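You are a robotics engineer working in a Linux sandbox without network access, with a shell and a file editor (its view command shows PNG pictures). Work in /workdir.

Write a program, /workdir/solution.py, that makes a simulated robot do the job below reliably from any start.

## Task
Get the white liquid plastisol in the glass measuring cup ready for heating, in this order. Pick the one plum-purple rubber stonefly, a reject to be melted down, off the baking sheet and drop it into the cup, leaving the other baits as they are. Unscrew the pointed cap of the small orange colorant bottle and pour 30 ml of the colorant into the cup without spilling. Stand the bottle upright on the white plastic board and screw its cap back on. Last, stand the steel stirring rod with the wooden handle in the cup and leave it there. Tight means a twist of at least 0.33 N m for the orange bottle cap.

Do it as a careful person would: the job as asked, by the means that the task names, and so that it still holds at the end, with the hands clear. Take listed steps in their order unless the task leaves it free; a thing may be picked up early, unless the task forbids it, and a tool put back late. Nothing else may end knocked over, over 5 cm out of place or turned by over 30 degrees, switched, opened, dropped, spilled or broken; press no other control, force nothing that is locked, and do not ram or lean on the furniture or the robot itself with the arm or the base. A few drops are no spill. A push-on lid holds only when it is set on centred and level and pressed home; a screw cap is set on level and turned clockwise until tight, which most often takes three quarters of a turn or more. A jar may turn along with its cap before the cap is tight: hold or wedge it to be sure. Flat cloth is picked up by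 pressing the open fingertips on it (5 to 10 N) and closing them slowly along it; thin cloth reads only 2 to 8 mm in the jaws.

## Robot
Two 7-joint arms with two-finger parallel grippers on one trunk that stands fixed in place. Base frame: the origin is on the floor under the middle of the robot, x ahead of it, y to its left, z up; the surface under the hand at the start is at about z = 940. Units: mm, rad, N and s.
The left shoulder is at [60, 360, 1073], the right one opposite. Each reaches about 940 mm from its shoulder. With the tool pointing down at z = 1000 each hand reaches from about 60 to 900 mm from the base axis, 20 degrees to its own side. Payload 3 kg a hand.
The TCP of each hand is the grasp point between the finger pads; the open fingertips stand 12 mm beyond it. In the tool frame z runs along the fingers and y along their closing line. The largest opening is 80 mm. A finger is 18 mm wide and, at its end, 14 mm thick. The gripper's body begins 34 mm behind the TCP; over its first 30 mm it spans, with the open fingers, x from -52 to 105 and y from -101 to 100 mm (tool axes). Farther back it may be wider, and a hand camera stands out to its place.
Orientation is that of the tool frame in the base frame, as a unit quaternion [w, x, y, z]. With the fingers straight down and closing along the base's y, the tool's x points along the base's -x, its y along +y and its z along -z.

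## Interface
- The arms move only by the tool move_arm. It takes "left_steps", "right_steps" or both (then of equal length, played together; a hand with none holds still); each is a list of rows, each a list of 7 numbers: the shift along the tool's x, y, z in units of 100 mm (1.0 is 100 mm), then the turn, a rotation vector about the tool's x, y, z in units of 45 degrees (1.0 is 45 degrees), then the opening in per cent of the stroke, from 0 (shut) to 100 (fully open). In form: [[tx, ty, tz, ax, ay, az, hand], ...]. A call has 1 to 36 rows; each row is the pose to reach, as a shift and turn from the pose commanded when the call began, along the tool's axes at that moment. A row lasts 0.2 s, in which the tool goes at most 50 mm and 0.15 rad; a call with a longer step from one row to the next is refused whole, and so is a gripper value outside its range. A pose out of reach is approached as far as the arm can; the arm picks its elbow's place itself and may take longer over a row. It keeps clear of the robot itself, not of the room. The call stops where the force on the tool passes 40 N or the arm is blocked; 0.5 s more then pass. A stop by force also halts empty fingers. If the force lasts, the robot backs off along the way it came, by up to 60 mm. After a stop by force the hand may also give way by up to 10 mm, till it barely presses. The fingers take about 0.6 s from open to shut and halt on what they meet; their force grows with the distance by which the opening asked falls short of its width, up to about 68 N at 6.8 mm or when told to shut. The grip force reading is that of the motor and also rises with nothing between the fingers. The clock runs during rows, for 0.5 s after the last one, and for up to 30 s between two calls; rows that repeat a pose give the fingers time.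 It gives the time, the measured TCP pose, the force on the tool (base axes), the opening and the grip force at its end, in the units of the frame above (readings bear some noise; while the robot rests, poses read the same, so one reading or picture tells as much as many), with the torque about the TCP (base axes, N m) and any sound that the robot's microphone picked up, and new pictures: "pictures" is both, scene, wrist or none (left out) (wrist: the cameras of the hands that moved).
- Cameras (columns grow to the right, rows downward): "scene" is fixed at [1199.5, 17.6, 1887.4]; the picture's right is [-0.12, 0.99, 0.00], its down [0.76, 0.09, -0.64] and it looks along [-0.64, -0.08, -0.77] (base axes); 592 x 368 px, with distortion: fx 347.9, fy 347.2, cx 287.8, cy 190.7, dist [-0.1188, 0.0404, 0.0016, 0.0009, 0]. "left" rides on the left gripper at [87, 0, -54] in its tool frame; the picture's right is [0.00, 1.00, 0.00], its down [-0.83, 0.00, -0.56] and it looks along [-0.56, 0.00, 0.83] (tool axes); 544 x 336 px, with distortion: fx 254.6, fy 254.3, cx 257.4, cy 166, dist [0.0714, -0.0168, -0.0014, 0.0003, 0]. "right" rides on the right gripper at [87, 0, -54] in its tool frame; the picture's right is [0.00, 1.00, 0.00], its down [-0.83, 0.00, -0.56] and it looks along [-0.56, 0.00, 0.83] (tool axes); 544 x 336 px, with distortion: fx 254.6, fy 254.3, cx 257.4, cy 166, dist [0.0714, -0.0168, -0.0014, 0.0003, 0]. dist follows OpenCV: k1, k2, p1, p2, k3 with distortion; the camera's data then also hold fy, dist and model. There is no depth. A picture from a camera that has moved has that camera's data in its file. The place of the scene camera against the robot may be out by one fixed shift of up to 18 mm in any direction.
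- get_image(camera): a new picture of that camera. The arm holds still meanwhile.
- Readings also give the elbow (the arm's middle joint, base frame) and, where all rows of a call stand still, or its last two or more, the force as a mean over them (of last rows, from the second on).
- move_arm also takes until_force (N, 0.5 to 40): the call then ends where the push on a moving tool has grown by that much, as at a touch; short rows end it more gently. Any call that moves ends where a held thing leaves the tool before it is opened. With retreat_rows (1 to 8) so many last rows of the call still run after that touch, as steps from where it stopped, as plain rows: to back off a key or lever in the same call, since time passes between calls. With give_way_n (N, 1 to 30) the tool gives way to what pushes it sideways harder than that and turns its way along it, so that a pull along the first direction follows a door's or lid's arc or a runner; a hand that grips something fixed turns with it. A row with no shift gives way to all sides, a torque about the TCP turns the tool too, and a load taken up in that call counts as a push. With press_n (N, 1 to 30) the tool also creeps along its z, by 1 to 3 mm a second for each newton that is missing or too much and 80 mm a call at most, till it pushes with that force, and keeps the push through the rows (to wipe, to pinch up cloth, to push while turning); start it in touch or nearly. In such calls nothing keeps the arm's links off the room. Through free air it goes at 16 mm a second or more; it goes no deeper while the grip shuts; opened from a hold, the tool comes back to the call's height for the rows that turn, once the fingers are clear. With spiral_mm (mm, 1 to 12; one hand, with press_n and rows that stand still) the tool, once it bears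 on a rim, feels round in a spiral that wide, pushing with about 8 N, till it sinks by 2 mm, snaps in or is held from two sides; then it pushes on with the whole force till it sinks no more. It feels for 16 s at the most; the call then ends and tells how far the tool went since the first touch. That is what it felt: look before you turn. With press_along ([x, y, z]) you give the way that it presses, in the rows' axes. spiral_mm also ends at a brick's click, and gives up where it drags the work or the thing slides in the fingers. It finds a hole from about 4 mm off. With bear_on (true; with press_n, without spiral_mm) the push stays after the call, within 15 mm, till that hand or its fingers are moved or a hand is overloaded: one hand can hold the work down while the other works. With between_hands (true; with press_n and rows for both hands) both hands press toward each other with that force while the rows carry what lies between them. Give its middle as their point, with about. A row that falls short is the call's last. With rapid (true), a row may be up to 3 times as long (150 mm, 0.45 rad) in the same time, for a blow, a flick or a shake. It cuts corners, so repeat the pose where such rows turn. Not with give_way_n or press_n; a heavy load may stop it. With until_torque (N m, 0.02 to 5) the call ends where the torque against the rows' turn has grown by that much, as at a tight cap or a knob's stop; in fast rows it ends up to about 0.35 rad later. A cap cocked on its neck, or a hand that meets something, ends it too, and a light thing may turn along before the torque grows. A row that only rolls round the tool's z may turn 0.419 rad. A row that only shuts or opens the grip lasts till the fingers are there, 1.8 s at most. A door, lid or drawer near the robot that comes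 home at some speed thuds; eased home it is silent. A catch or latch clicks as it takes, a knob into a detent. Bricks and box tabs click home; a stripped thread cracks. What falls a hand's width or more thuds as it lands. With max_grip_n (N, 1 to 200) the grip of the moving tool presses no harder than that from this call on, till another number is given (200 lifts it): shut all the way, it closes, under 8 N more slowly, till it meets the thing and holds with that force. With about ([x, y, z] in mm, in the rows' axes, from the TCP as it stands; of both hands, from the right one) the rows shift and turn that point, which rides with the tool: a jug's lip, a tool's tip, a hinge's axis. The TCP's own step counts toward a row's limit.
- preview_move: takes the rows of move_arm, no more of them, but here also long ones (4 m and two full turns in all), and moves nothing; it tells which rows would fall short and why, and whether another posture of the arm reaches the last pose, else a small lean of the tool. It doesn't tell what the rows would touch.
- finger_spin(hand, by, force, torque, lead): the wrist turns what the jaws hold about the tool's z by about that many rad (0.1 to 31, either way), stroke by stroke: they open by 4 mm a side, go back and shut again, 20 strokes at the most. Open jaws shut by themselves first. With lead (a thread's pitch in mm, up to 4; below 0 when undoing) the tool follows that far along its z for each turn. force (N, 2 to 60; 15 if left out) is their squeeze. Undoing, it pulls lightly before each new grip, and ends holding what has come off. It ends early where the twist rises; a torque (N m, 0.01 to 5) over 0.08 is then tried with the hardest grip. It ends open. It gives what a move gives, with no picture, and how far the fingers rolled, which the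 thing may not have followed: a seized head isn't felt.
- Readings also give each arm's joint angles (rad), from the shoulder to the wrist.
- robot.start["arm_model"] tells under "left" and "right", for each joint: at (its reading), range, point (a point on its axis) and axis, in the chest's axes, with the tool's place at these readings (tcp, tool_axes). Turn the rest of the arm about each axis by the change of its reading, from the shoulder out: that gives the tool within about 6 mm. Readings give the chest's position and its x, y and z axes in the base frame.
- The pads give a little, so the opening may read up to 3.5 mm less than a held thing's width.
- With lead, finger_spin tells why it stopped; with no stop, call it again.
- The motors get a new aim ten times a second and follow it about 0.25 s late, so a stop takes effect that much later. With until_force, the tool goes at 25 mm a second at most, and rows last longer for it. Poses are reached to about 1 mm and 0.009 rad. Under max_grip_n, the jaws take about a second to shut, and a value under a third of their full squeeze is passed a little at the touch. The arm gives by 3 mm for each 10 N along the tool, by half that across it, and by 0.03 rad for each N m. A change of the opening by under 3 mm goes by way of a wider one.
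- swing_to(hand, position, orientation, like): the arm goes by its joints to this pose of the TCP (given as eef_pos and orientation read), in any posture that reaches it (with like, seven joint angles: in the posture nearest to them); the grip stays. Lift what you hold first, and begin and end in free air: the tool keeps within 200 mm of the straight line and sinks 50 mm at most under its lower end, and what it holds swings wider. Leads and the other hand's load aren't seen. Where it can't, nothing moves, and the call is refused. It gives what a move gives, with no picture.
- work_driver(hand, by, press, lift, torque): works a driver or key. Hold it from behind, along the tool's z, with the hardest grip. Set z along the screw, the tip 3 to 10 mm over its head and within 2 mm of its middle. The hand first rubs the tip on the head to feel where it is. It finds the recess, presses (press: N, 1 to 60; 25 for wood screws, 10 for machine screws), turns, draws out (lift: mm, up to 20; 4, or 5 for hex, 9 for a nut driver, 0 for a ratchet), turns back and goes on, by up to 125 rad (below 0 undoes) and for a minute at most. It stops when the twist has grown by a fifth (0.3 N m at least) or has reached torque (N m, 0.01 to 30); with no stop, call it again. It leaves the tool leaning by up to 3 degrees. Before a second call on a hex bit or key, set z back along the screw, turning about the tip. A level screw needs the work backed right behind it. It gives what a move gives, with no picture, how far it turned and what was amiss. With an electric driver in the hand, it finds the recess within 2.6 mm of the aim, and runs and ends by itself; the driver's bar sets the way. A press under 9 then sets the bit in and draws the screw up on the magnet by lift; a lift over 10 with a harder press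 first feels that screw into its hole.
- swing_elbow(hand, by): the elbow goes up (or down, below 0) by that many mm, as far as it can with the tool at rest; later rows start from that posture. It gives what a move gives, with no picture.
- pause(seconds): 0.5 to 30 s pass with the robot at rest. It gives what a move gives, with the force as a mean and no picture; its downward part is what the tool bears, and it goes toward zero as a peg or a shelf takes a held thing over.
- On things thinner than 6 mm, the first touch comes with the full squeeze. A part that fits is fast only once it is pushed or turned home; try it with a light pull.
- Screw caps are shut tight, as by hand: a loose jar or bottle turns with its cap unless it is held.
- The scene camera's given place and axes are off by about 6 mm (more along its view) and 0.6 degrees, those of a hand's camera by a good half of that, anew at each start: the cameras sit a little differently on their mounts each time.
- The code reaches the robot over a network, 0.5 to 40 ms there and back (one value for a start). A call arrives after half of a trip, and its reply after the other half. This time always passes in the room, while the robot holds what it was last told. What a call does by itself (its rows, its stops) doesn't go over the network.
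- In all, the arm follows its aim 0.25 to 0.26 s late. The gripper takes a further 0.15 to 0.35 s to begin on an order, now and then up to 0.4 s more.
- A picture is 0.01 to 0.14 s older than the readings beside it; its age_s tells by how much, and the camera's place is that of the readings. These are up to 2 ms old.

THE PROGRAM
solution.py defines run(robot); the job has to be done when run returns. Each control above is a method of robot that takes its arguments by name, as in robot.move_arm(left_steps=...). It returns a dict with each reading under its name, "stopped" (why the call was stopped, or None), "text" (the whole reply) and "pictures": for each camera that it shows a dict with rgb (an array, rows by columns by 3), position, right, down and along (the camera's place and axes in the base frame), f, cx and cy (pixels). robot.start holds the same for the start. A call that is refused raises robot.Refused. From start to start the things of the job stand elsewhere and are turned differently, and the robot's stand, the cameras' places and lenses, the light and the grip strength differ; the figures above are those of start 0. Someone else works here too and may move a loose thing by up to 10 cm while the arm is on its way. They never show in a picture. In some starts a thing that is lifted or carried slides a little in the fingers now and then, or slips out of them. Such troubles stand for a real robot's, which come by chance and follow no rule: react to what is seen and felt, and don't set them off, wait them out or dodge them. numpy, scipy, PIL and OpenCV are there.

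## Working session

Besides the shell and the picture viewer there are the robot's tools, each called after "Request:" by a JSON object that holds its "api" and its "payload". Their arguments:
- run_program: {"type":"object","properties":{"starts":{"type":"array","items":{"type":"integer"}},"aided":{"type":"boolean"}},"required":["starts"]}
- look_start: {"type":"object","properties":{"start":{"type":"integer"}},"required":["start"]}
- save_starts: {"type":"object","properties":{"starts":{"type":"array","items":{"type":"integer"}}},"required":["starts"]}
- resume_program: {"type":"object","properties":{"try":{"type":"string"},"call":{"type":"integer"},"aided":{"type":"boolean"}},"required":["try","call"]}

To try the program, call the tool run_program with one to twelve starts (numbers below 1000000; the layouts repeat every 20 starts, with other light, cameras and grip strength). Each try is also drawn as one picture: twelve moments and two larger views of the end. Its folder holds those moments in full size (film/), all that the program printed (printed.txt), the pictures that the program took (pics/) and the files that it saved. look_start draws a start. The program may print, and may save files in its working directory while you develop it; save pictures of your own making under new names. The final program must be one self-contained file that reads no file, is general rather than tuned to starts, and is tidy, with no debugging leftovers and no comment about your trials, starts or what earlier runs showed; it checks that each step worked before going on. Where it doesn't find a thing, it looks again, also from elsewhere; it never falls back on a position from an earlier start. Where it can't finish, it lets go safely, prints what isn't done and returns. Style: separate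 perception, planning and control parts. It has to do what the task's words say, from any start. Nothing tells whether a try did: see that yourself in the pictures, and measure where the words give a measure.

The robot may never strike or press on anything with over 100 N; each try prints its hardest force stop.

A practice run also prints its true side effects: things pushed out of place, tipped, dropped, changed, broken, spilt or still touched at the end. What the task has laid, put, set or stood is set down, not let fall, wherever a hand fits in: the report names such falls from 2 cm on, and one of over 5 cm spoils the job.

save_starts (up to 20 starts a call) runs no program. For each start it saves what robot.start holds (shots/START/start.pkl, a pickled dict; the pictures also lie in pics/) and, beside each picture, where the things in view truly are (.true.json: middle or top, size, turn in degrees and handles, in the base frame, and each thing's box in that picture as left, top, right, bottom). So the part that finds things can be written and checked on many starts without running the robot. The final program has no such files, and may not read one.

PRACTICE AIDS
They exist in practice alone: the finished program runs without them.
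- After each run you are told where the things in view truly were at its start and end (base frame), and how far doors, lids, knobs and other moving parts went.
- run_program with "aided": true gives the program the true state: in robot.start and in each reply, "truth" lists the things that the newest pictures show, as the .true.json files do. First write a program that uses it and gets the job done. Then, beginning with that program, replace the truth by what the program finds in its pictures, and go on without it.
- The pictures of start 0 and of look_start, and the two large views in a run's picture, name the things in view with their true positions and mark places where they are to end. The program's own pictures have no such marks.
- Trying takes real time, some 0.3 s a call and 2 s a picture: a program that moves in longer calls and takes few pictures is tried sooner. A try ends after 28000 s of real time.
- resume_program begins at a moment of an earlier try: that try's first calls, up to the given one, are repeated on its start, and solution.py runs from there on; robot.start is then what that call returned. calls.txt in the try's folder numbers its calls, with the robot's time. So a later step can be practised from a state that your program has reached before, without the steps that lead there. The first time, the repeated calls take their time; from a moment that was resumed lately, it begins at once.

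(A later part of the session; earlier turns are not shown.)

Request:
{"api": "run_program", "payload": {"starts": [141,142,143,145,146,147,148,151,152,154,158,159], "aided": true}}

```text
start 141: the program ran to its end; ended at 456 s after 164 calls; force stops 0; side effects: none; picture: runs/024_start141/film.png
truly, at the start (base frame, mm): plum stonefly middle [704.0, 218.0, 947.0], turned 37.0 degrees; measuring cup middle [424.0, -29.0, 998.0], turned 36.0 degrees; orange colorant bottle middle [469.0, -141.0, 1003.0], turned -59.0 degrees; white board top [742.0, -262.0, 950.0], turned -45.0 degrees; stirring rod middle [374.0, 94.0, 948.0], turned -146.0 degrees; orange bottle cap middle [469.0, -141.0, 1080.0], turned -59.0 degrees; tub lid middle [703.0, 90.0, 999.0], turned -45.0 degrees; plastisol puck middle [703.0, 90.0, 967.0], turned -45.0 degrees; bait tub middle [703.0, 90.0, 974.0], turned -45.0 degrees; black stonefly middle [640.0, 356.0, 947.0], turned 10.0 degrees; baking sheet middle [752.0, 195.0, 952.0], turned -43.0 degrees; brown stonefly middle [725.0, 324.0, 947.0], turned 105.0 degrees; black stonefly middle [659.0, 393.0, 947.0], turned 5.0 degrees; brown stonefly middle [701.0, 359.0, 947.0], turned 125.0 degrees
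truly, at the end (base frame, mm): measuring cup middle [424.0, -29.0, 998.0], turned 36.0 degrees; orange colorant bottle middle [695.0, -264.0, 1014.0], turned -46.0 degrees; white board top [742.0, -262.0, 950.0], turned -45.0 degrees; stirring rod middle [420.0, -45.0, 1035.0], turned 49.0 degrees; orange bottle cap middle [695.0, -264.0, 1091.0], turned -122.0 degrees; plastic board middle [742.0, -262.0, 945.0], turned -45.0 degrees
truly, parts that move: hook drawer slides from 0 (shut) to 300 (open) mm: 0 at the start, 0 to 0 on the way, 0 at the end; tool drawer slides from 0 (shut) to 300 (open) mm: 0 at the start, 0 to 0 on the way, 0 at the end
The level in the cup has risen by 30.3 ml.
Done.

start 142: the program ran to its end; ended at 485 s after 169 calls; force stops 0; side effects: none; picture: runs/024_start142/film.png
truly, at the start (base frame, mm): plum stonefly middle [704.0, 218.0, 947.0], turned 37.0 degrees; measuring cup middle [371.0, -8.0, 998.0], turned 136.0 degrees; orange colorant bottle middle [503.0, -105.0, 1003.0], turned 68.0 degrees; white board top [742.0, -262.0, 950.0], turned -45.0 degrees; stirring rod middle [317.0, 143.0, 948.0], turned -115.0 degrees; orange bottle cap middle [503.0, -105.0, 1080.0], turned 68.0 degrees; tub lid middle [703.0, 90.0, 999.0], turned -45.0 degrees; plastisol puck middle [703.0, 90.0, 967.0], turned -45.0 degrees; bait tub middle [703.0, 90.0, 974.0], turned -45.0 degrees
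truly, at the end (base frame, mm): measuring cup middle [371.0, -8.0, 998.0], turned 136.0 degrees; orange colorant bottle middle [658.0, -226.0, 1014.0], turned 89.0 degrees; white board top [742.0, -262.0, 950.0], turned -45.0 degrees; stirring rod middle [333.0, -19.0, 1035.0], turned 46.0 degrees; orange bottle cap middle [658.0, -226.0, 1091.0], turned 170.0 degrees; black stonefly middle [640.0, 356.0, 947.0], turned 10.0 degrees; black stonefly middle [659.0, 393.0, 947.0], turned 5.0 degrees; brown stonefly middle [701.0, 359.0, 947.0], turned 125.0 degrees; brown stonefly middle [725.0, 324.0, 947.0], turned 105.0 degrees; plastic board middle [742.0, -262.0, 945.0], turned -45.0 degrees
truly, parts that move: hook drawer slides from 0 (shut) to 300 (open) mm: 0 at the start, 0 to 0 on the way, 0 at the end; tool drawer slides from 0 (shut) to 300 (open) mm: 0 at the start, 0 to 0 on the way, 0 at the end
The level in the cup has risen by 26.7 ml.
Done.

start 143: the program ran to its end; ended at 474 s after 162 calls; force stops 0; side effects: none; picture: runs/024_start143/film.png
truly, at the start (base frame, mm): plum stonefly middle [739.0, 183.0, 947.0], turned 37.0 degrees; measuring cup middle [546.0, 2.0, 998.0], turned 131.0 degrees; orange colorant bottle middle [440.0, -65.0, 1003.0], turned 45.0 degrees; white board top [778.0, -297.0, 950.0], turned -45.0 degrees; stirring rod middle [408.0, 119.0, 948.0], turned -88.0 degrees; orange bottle cap middle [440.0, -65.0, 1080.0], turned 45.0 degrees; black stonefly middle [675.0, 321.0, 947.0], turned 10.0 degrees; black stonefly middle [695.0, 357.0, 947.0], turned 5.0 degrees; brown stonefly middle [737.0, 324.0, 947.0], turned 125.0 degrees
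truly, at the end (base frame, mm): measuring cup middle [546.0, 2.0, 998.0], turned 131.0 degrees; orange colorant bottle middle [655.0, -265.0, 1014.0], turned 115.0 degrees; white board top [778.0, -297.0, 950.0], turned -45.0 degrees; stirring rod middle [517.0, -13.0, 1035.0], turned 66.0 degrees; orange bottle cap middle [655.0, -265.0, 1091.0], turned -140.0 degrees; black stonefly middle [675.0, 321.0, 947.0], turned 10.0 degrees; black stonefly middle [695.0, 357.0, 947.0], turned 5.0 degrees; brown stonefly middle [737.0, 324.0, 947.0], turned 125.0 degrees
truly, parts that move: hook drawer slides from 0 (shut) to 300 (open) mm: 0 at the start, 0 to 0 on the way, 0 at the end; tool drawer slides from 0 (shut) to 300 (open) mm: 0 at the start, 0 to 0 on the way, 0 at the end
The level in the cup has risen by 29.1 ml.
Done.

start 145: the program ran to its end; ended at 497 s after 166 calls; force stops 0; side effects: none; picture: runs/024_start145/film.png
truly, at the start (base frame, mm): plum stonefly middle [704.0, 218.0, 947.0], turned 37.0 degrees; measuring cup middle [431.0, 69.0, 998.0], turned 1.0 degrees; orange colorant bottle middle [566.0, 5.0, 1003.0], turned -43.0 degrees; white board top [742.0, -262.0, 950.0], turned -45.0 degrees; stirring rod middle [339.0, 141.0, 948.0], turned 45.0 degrees; orange bottle cap middle [566.0, 5.0, 1080.0], turned -43.0 degrees; tub lid middle [703.0, 90.0, 999.0], turned -45.0 degrees; plastisol puck middle [703.0, 90.0, 967.0], turned -45.0 degrees; bait tub middle [703.0, 90.0, 974.0], turned -45.0 degrees; black stonefly middle [640.0, 356.0, 947.0], turned 10.0 degrees; black stonefly middle [659.0, 393.0, 947.0], turned 5.0 degrees; brown stonefly middle [701.0, 359.0, 947.0], turned 125.0 degrees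; brown stonefly middle [725.0, 324.0, 947.0], turned 105.0 degrees; baking sheet middle [752.0, 195.0, 952.0], turned -43.0 degrees
truly, at the end (base frame, mm): measuring cup middle [431.0, 69.0, 998.0], turned 1.0 degrees; orange colorant bottle middle [674.0, -238.0, 1014.0], turned -21.0 degrees; white board top [742.0, -262.0, 950.0], turned -45.0 degrees; stirring rod middle [435.0, 40.0, 1035.0], turned 62.0 degrees; orange bottle cap middle [674.0, -238.0, 1091.0], turned 72.0 degrees; black stonefly middle [640.0, 356.0, 947.0], turned 10.0 degrees; brown stonefly middle [726.0, 324.0, 947.0], turned 105.0 degrees; plastic board middle [742.0, -262.0, 945.0], turned -45.0 degrees
truly, parts that move: hook drawer slides from 0 (shut) to 300 (open) mm: 0 at the start, 0 to 0 on the way, 0 at the end; tool drawer slides from 0 (shut) to 300 (open) mm: 0 at the start, 0 to 0 on the way, 0 at the end
Trying again: move_arm was refused: row 1 steps farther than a row can; nothing moved.
The level in the cup has risen by 33.0 ml.
Done.

start 146: the program ran to its end; ended at 525 s after 193 calls; force stops 0; side effects: none; picture: runs/024_start146/film.png
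truly, at the start (base frame, mm): plum stonefly middle [704.0, 218.0, 947.0], turned 37.0 degrees; measuring cup middle [406.0, 34.0, 998.0], turned -154.0 degrees; orange colorant bottle middle [556.0, -117.0, 1003.0], turned -140.0 degrees; white board top [742.0, -262.0, 950.0], turned -45.0 degrees; stirring rod middle [314.0, 139.0, 948.0], turned 48.0 degrees; orange bottle cap middle [556.0, -117.0, 1080.0], turned -140.0 degrees; tub lid middle [703.0, 90.0, 999.0], turned -45.0 degrees; plastic board middle [742.0, -262.0, 945.0], turned -45.0 degrees; plastisol puck middle [703.0, 90.0, 967.0], turned -45.0 degrees; bait tub middle [703.0, 90.0, 974.0], turned -45.0 degrees
truly, at the end (base frame, mm): measuring cup middle [406.0, 34.0, 998.0], turned -154.0 degrees; orange colorant bottle middle [657.0, -222.0, 1014.0], turned -119.0 degrees; white board top [742.0, -262.0, 950.0], turned -45.0 degrees; stirring rod middle [354.0, 26.0, 1035.0], turned -2.0 degrees; orange bottle cap middle [657.0, -222.0, 1091.0], turned -33.0 degrees; black stonefly middle [640.0, 356.0, 947.0], turned 10.0 degrees; black stonefly middle [659.0, 393.0, 947.0], turned 5.0 degrees; brown stonefly middle [701.0, 359.0, 947.0], turned 125.0 degrees; brown stonefly middle [725.0, 324.0, 947.0], turned 105.0 degrees; plastic board middle [742.0, -262.0, 945.0], turned -45.0 degrees
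truly, parts that move: hook drawer slides from 0 (shut) to 300 (open) mm: 0 at the start, 0 to 0 on the way, 0 at the end; tool drawer slides from 0 (shut) to 300 (open) mm: 0 at the start, 0 to 0 on the way, 0 at the end
The level in the cup has risen by 37.2 ml.
Done.

start 147: the program ran to its end; ended at 532 s after 193 calls; force stops 0; side effects: none; picture: runs/024_start147/film.png
truly, at the start (base frame, mm): plum stonefly middle [739.0, 254.0, 947.0], turned 37.0 degrees; measuring cup middle [482.0, 98.0, 998.0], turned 109.0 degrees; orange colorant bottle middle [590.0, -69.0, 1003.0], turned -119.0 degrees; white board top [778.0, -226.0, 950.0], turned -45.0 degrees; stirring rod middle [374.0, 176.0, 948.0], turned 45.0 degrees; orange bottle cap middle [590.0, -69.0, 1080.0], turned -119.0 degrees; plastic board middle [778.0, -226.0, 945.0], turned -45.0 degrees; tub lid middle [738.0, 126.0, 999.0], turned -45.0 degrees; plastisol puck middle [738.0, 126.0, 967.0], turned -45.0 degrees; bait tub middle [738.0, 126.0, 974.0], turned -45.0 degrees
truly, at the end (base frame, mm): measuring cup middle [482.0, 98.0, 998.0], turned 109.0 degrees; orange colorant bottle middle [720.0, -216.0, 1014.0], turned -100.0 degrees; white board top [778.0, -226.0, 950.0], turned -45.0 degrees; stirring rod middle [460.0, 87.0, 1035.0], turned 63.0 degrees; orange bottle cap middle [720.0, -216.0, 1091.0], turned -3.0 degrees; black stonefly middle [675.0, 392.0, 947.0], turned 10.0 degrees; brown stonefly middle [737.0, 395.0, 947.0], turned 125.0 degrees; brown stonefly middle [761.0, 359.0, 947.0], turned 105.0 degrees
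truly, parts that move: tool drawer slides from 0 (shut) to 300 (open) mm: 0 at the start, 0 to 0 on the way, 0 at the end; hook drawer slides from 0 (shut) to 300 (open) mm: 0 at the start, 0 to 0 on the way, 0 at the end
The level in the cup has risen by 32.3 ml.
Trying again: the left hand ended 89 mm short (stopped in row 7 (left hand): the held thing left the tool; the commanded pose is now the measured one).
Trying again: the left hand ended 81 mm short (stopped in row 7 (left hand): the held thing left the tool; the commanded pose is now the measured one).
Done.

start 148: the program ran to its end; ended at 483 s after 161 calls; force stops 0; side effects: none; picture: runs/024_start148/film.png
truly, at the start (base frame, mm): plum stonefly middle [704.0, 218.0, 947.0], turned 37.0 degrees; measuring cup middle [419.0, -43.0, 998.0], turned 144.0 degrees; orange colorant bottle middle [522.0, 28.0, 1003.0], turned 8.0 degrees; white board top [743.0, -261.0, 950.0], turned -45.0 degrees; stirring rod middle [327.0, 93.0, 948.0], turned -109.0 degrees; orange bottle cap middle [522.0, 28.0, 1080.0], turned 8.0 degrees; black stonefly middle [640.0, 357.0, 947.0], turned 10.0 degrees; brown stonefly middle [701.0, 359.0, 947.0], turned 125.0 degrees; black stonefly middle [659.0, 393.0, 947.0], turned 5.0 degrees; brown stonefly middle [725.0, 324.0, 947.0], turned 105.0 degrees; tub lid middle [703.0, 91.0, 999.0], turned -45.0 degrees; baking sheet middle [752.0, 195.0, 952.0], turned -43.0 degrees; plastisol puck middle [703.0, 91.0, 967.0], turned -45.0 degrees; bait tub middle [703.0, 91.0, 974.0], turned -45.0 degrees; lime stonefly middle [815.0, 240.0, 948.0]; plastic board middle [743.0, -261.0, 945.0], turned -45.0 degrees
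truly, at the end (base frame, mm): measuring cup middle [419.0, -43.0, 998.0], turned 144.0 degrees; orange colorant bottle middle [699.0, -218.0, 1014.0], turned 29.0 degrees; white board top [743.0, -261.0, 950.0], turned -45.0 degrees; stirring rod middle [380.0, -56.0, 1035.0], turned 48.0 degrees; orange bottle cap middle [699.0, -218.0, 1091.0], turned 77.0 degrees; plastic board middle [743.0, -261.0, 945.0], turned -45.0 degrees
truly, parts that move: hook drawer slides from 0 (shut) to 300 (open) mm: 0 at the start, 0 to 0 on the way, 0 at the end; tool drawer slides from 0 (shut) to 300 (open) mm: 0 at the start, 0 to 0 on the way, 0 at the end
The level in the cup has risen by 30.1 ml.
Done.

start 151: the program ran to its end; ended at 535 s after 194 calls; force stops 0; side effects: none; picture: runs/024_start151/film.png
truly, at the start (base frame, mm): plum stonefly middle [704.0, 218.0, 947.0], turned 37.0 degrees; measuring cup middle [416.0, 110.0, 998.0], turned -142.0 degrees; orange colorant bottle middle [380.0, -40.0, 1003.0], turned 120.0 degrees; white board top [742.0, -262.0, 950.0], turned -45.0 degrees; stirring rod middle [388.0, 251.0, 948.0], turned 39.0 degrees; orange bottle cap middle [380.0, -40.0, 1080.0], turned 120.0 degrees; tub lid middle [703.0, 90.0, 999.0], turned -45.0 degrees
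truly, at the end (base frame, mm): measuring cup middle [416.0, 110.0, 998.0], turned -142.0 degrees; orange colorant bottle middle [657.0, -223.0, 1014.0], turned 137.0 degrees; white board top [742.0, -262.0, 950.0], turned -45.0 degrees; stirring rod middle [367.0, 93.0, 1035.0], turned 7.0 degrees; orange bottle cap middle [657.0, -223.0, 1091.0], turned -113.0 degrees; black stonefly middle [640.0, 357.0, 947.0], turned 10.0 degrees; black stonefly middle [659.0, 393.0, 947.0], turned 5.0 degrees; brown stonefly middle [701.0, 359.0, 947.0], turned 125.0 degrees; brown stonefly middle [725.0, 324.0, 947.0], turned 105.0 degrees; plastic board middle [742.0, -262.0, 945.0], turned -45.0 degrees
truly, parts that move: hook drawer slides from 0 (shut) to 300 (open) mm: 0 at the start, 0 to 0 on the way, 0 at the end; tool drawer slides from 0 (shut) to 300 (open) mm: 0 at the start, 0 to 0 on the way, 0 at the end
Trying again: the right hand ended 1 mm short (stopped in row 7 (right hand): the held thing left the tool; the commanded pose is now the measured one).
The level in the cup has risen by 30.1 ml.
Done.

start 152: the program ran to its end; ended at 462 s after 160 calls; force stops 0; side effects: none; picture: runs/024_start152/film.png
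truly, at the start (base frame, mm): plum stonefly middle [704.0, 289.0, 947.0], turned 37.0 degrees; measuring cup middle [496.0, 117.0, 998.0], turned -41.0 degrees; orange colorant bottle middle [378.0, 76.0, 1003.0], turned 151.0 degrees; white board top [742.0, -191.0, 950.0], turned -45.0 degrees; stirring rod middle [307.0, 186.0, 948.0], turned 63.0 degrees; orange bottle cap middle [378.0, 76.0, 1080.0], turned 151.0 degrees; tub lid middle [703.0, 161.0, 999.0], turned -45.0 degrees
truly, at the end (base frame, mm): measuring cup middle [496.0, 117.0, 998.0], turned -41.0 degrees; orange colorant bottle middle [674.0, -214.0, 1014.0], turned 150.0 degrees; white board top [742.0, -191.0, 950.0], turned -45.0 degrees; stirring rod middle [498.0, 73.0, 1035.0], turned 68.0 degrees; orange bottle cap middle [674.0, -214.0, 1091.0], turned 74.0 degrees; black stonefly middle [640.0, 427.0, 947.0], turned 10.0 degrees; brown stonefly middle [701.0, 430.0, 947.0], turned 125.0 degrees; tub lid middle [703.0, 161.0, 999.0], turned -45.0 degrees; brown stonefly middle [725.0, 394.0, 947.0], turned 105.0 degrees; plastisol puck middle [703.0, 161.0, 967.0], turned -45.0 degrees; bait tub middle [703.0, 161.0, 974.0], turned -45.0 degrees
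truly, parts that move: tool drawer slides from 0 (shut) to 300 (open) mm: 0 at the start, 0 to 0 on the way, 0 at the end; hook drawer slides from 0 (shut) to 300 (open) mm: 0 at the start, 0 to 0 on the way, 0 at the end
The level in the cup has risen by 28.5 ml.
Done.

start 154: the program ran to its end; ended at 453 s after 163 calls; force stops 0; side effects: none; picture: runs/024_start154/film.png
truly, at the start (base frame, mm): plum stonefly middle [704.0, 289.0, 947.0], turned 37.0 degrees; measuring cup middle [435.0, 144.0, 998.0], turned 125.0 degrees; orange colorant bottle middle [506.0, -76.0, 1003.0], turned 147.0 degrees; white board top [742.0, -191.0, 950.0], turned -45.0 degrees; stirring rod middle [339.0, 211.0, 948.0], turned 45.0 degrees; orange bottle cap middle [506.0, -76.0, 1080.0], turned 147.0 degrees
truly, at the end (base frame, mm): measuring cup middle [435.0, 144.0, 998.0], turned 125.0 degrees; orange colorant bottle middle [679.0, -173.0, 1014.0], turned 166.0 degrees; white board top [742.0, -191.0, 950.0], turned -45.0 degrees; stirring rod middle [411.0, 129.0, 1035.0], turned 67.0 degrees; orange bottle cap middle [679.0, -173.0, 1091.0], turned 89.0 degrees; black stonefly middle [640.0, 427.0, 947.0], turned 10.0 degrees; black stonefly middle [659.0, 463.0, 947.0], turned 5.0 degrees; brown stonefly middle [701.0, 430.0, 947.0], turned 125.0 degrees; tub lid middle [703.0, 161.0, 999.0], turned -45.0 degrees; brown stonefly middle [725.0, 394.0, 947.0], turned 105.0 degrees; plastisol puck middle [703.0, 161.0, 967.0], turned -45.0 degrees; bait tub middle [703.0, 161.0, 974.0], turned -45.0 degrees
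truly, parts that move: tool drawer slides from 0 (shut) to 300 (open) mm: 0 at the start, 0 to 0 on the way, 0 at the end; hook drawer slides from 0 (shut) to 300 (open) mm: 0 at the start, 0 to 0 on the way, 0 at the end
Trying again: move_arm was refused: row 1 steps farther than a row can; nothing moved.
Trying again: move_arm was refused: row 1 steps farther than a row can; nothing moved.
The level in the cup has risen by 29.3 ml.
Done.

start 158: the program ran to its end; ended at 474 s after 163 calls; force stops 0; side effects: none; picture: runs/024_start158/film.png
truly, at the start (base frame, mm): plum stonefly middle [739.0, 183.0, 947.0], turned 37.0 degrees; measuring cup middle [482.0, 10.0, 998.0], turned -38.0 degrees; orange colorant bottle middle [563.0, -105.0, 1003.0], turned 141.0 degrees; white board top [778.0, -297.0, 950.0], turned -45.0 degrees; stirring rod middle [374.0, 105.0, 948.0], turned 45.0 degrees; orange bottle cap middle [563.0, -105.0, 1080.0], turned 141.0 degrees; tub lid middle [738.0, 55.0, 999.0], turned -45.0 degrees; plastisol puck middle [738.0, 55.0, 967.0], turned -45.0 degrees; bait tub middle [738.0, 55.0, 974.0], turned -45.0 degrees; black stonefly middle [675.0, 321.0, 947.0], turned 10.0 degrees; brown stonefly middle [761.0, 288.0, 947.0], turned 105.0 degrees; baking sheet middle [788.0, 160.0, 952.0], turned -43.0 degrees; brown stonefly middle [737.0, 324.0, 947.0], turned 125.0 degrees; black stonefly middle [695.0, 357.0, 947.0], turned 5.0 degrees; amber grub middle [807.0, 46.0, 949.0]; lime stonefly middle [850.0, 204.0, 948.0]
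truly, at the end (base frame, mm): measuring cup middle [482.0, 10.0, 998.0], turned -38.0 degrees; orange colorant bottle middle [684.0, -296.0, 1014.0], turned 151.0 degrees; white board top [778.0, -297.0, 950.0], turned -45.0 degrees; stirring rod middle [481.0, -33.0, 1035.0], turned 55.0 degrees; orange bottle cap middle [684.0, -296.0, 1091.0], turned -124.0 degrees; black stonefly middle [675.0, 321.0, 947.0], turned 10.0 degrees
truly, parts that move: hook drawer slides from 0 (shut) to 300 (open) mm: 0 at the start, 0 to 0 on the way, 0 at the end; tool drawer slides from 0 (shut) to 300 (open) mm: 0 at the start, 0 to 0 on the way, 0 at the end
The level in the cup has risen by 31.5 ml.
Done.

start 159: the program ran to its end; ended at 522 s after 188 calls; force stops 0; side effects: none; picture: runs/024_start159/film.png
truly, at the start (base frame, mm): plum stonefly middle [704.0, 218.0, 947.0], turned 37.0 degrees; measuring cup middle [418.0, 5.0, 998.0], turned 82.0 degrees; orange colorant bottle middle [558.0, -97.0, 1003.0], turned -94.0 degrees; white board top [742.0, -262.0, 950.0], turned -45.0 degrees; stirring rod middle [440.0, 170.0, 948.0], turned 128.0 degrees; orange bottle cap middle [558.0, -97.0, 1080.0], turned -94.0 degrees; plastic board middle [742.0, -262.0, 945.0], turned -45.0 degrees
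truly, at the end (base frame, mm): measuring cup middle [418.0, 5.0, 998.0], turned 82.0 degrees; orange colorant bottle middle [678.0, -248.0, 1014.0], turned -74.0 degrees; white board top [746.0, -266.0, 950.0], turned -45.0 degrees; stirring rod middle [399.0, -1.0, 1035.0], turned 46.0 degrees; orange bottle cap middle [678.0, -248.0, 1091.0], turned -22.0 degrees; plastic board middle [746.0, -266.0, 945.0], turned -45.0 degrees
truly, parts that move: hook drawer slides from 0 (shut) to 300 (open) mm: 0 at the start, 0 to 0 on the way, 0 at the end; tool drawer slides from 0 (shut) to 300 (open) mm: 0 at the start, 0 to 0 on the way, 0 at the end
The level in the cup has risen by 29.4 ml.
Done.
```

```bash
cd /workdir; ls; ls runs | tail -20; wc -l src/*; cat dev/conf.py
```

```text
dev
dump.py
pics
runs
shots
solution.py
src
src_v21
start0
021_start116
021_start117
022_start112
022_start113
022_start114
023_start120
023_start123
023_start124
024_start141
024_start142
024_start143
024_start145
024_start146
024_start147
024_start148
024_start151
024_start152
024_start154
024_start158
024_start159
   59 src/p0_head.py
  486 src/p1_see.py
  338 src/p2_plan.py
  184 src/p3_hand.py
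  532 src/p4_job.py
 1599 total
_WEIGH=4
```

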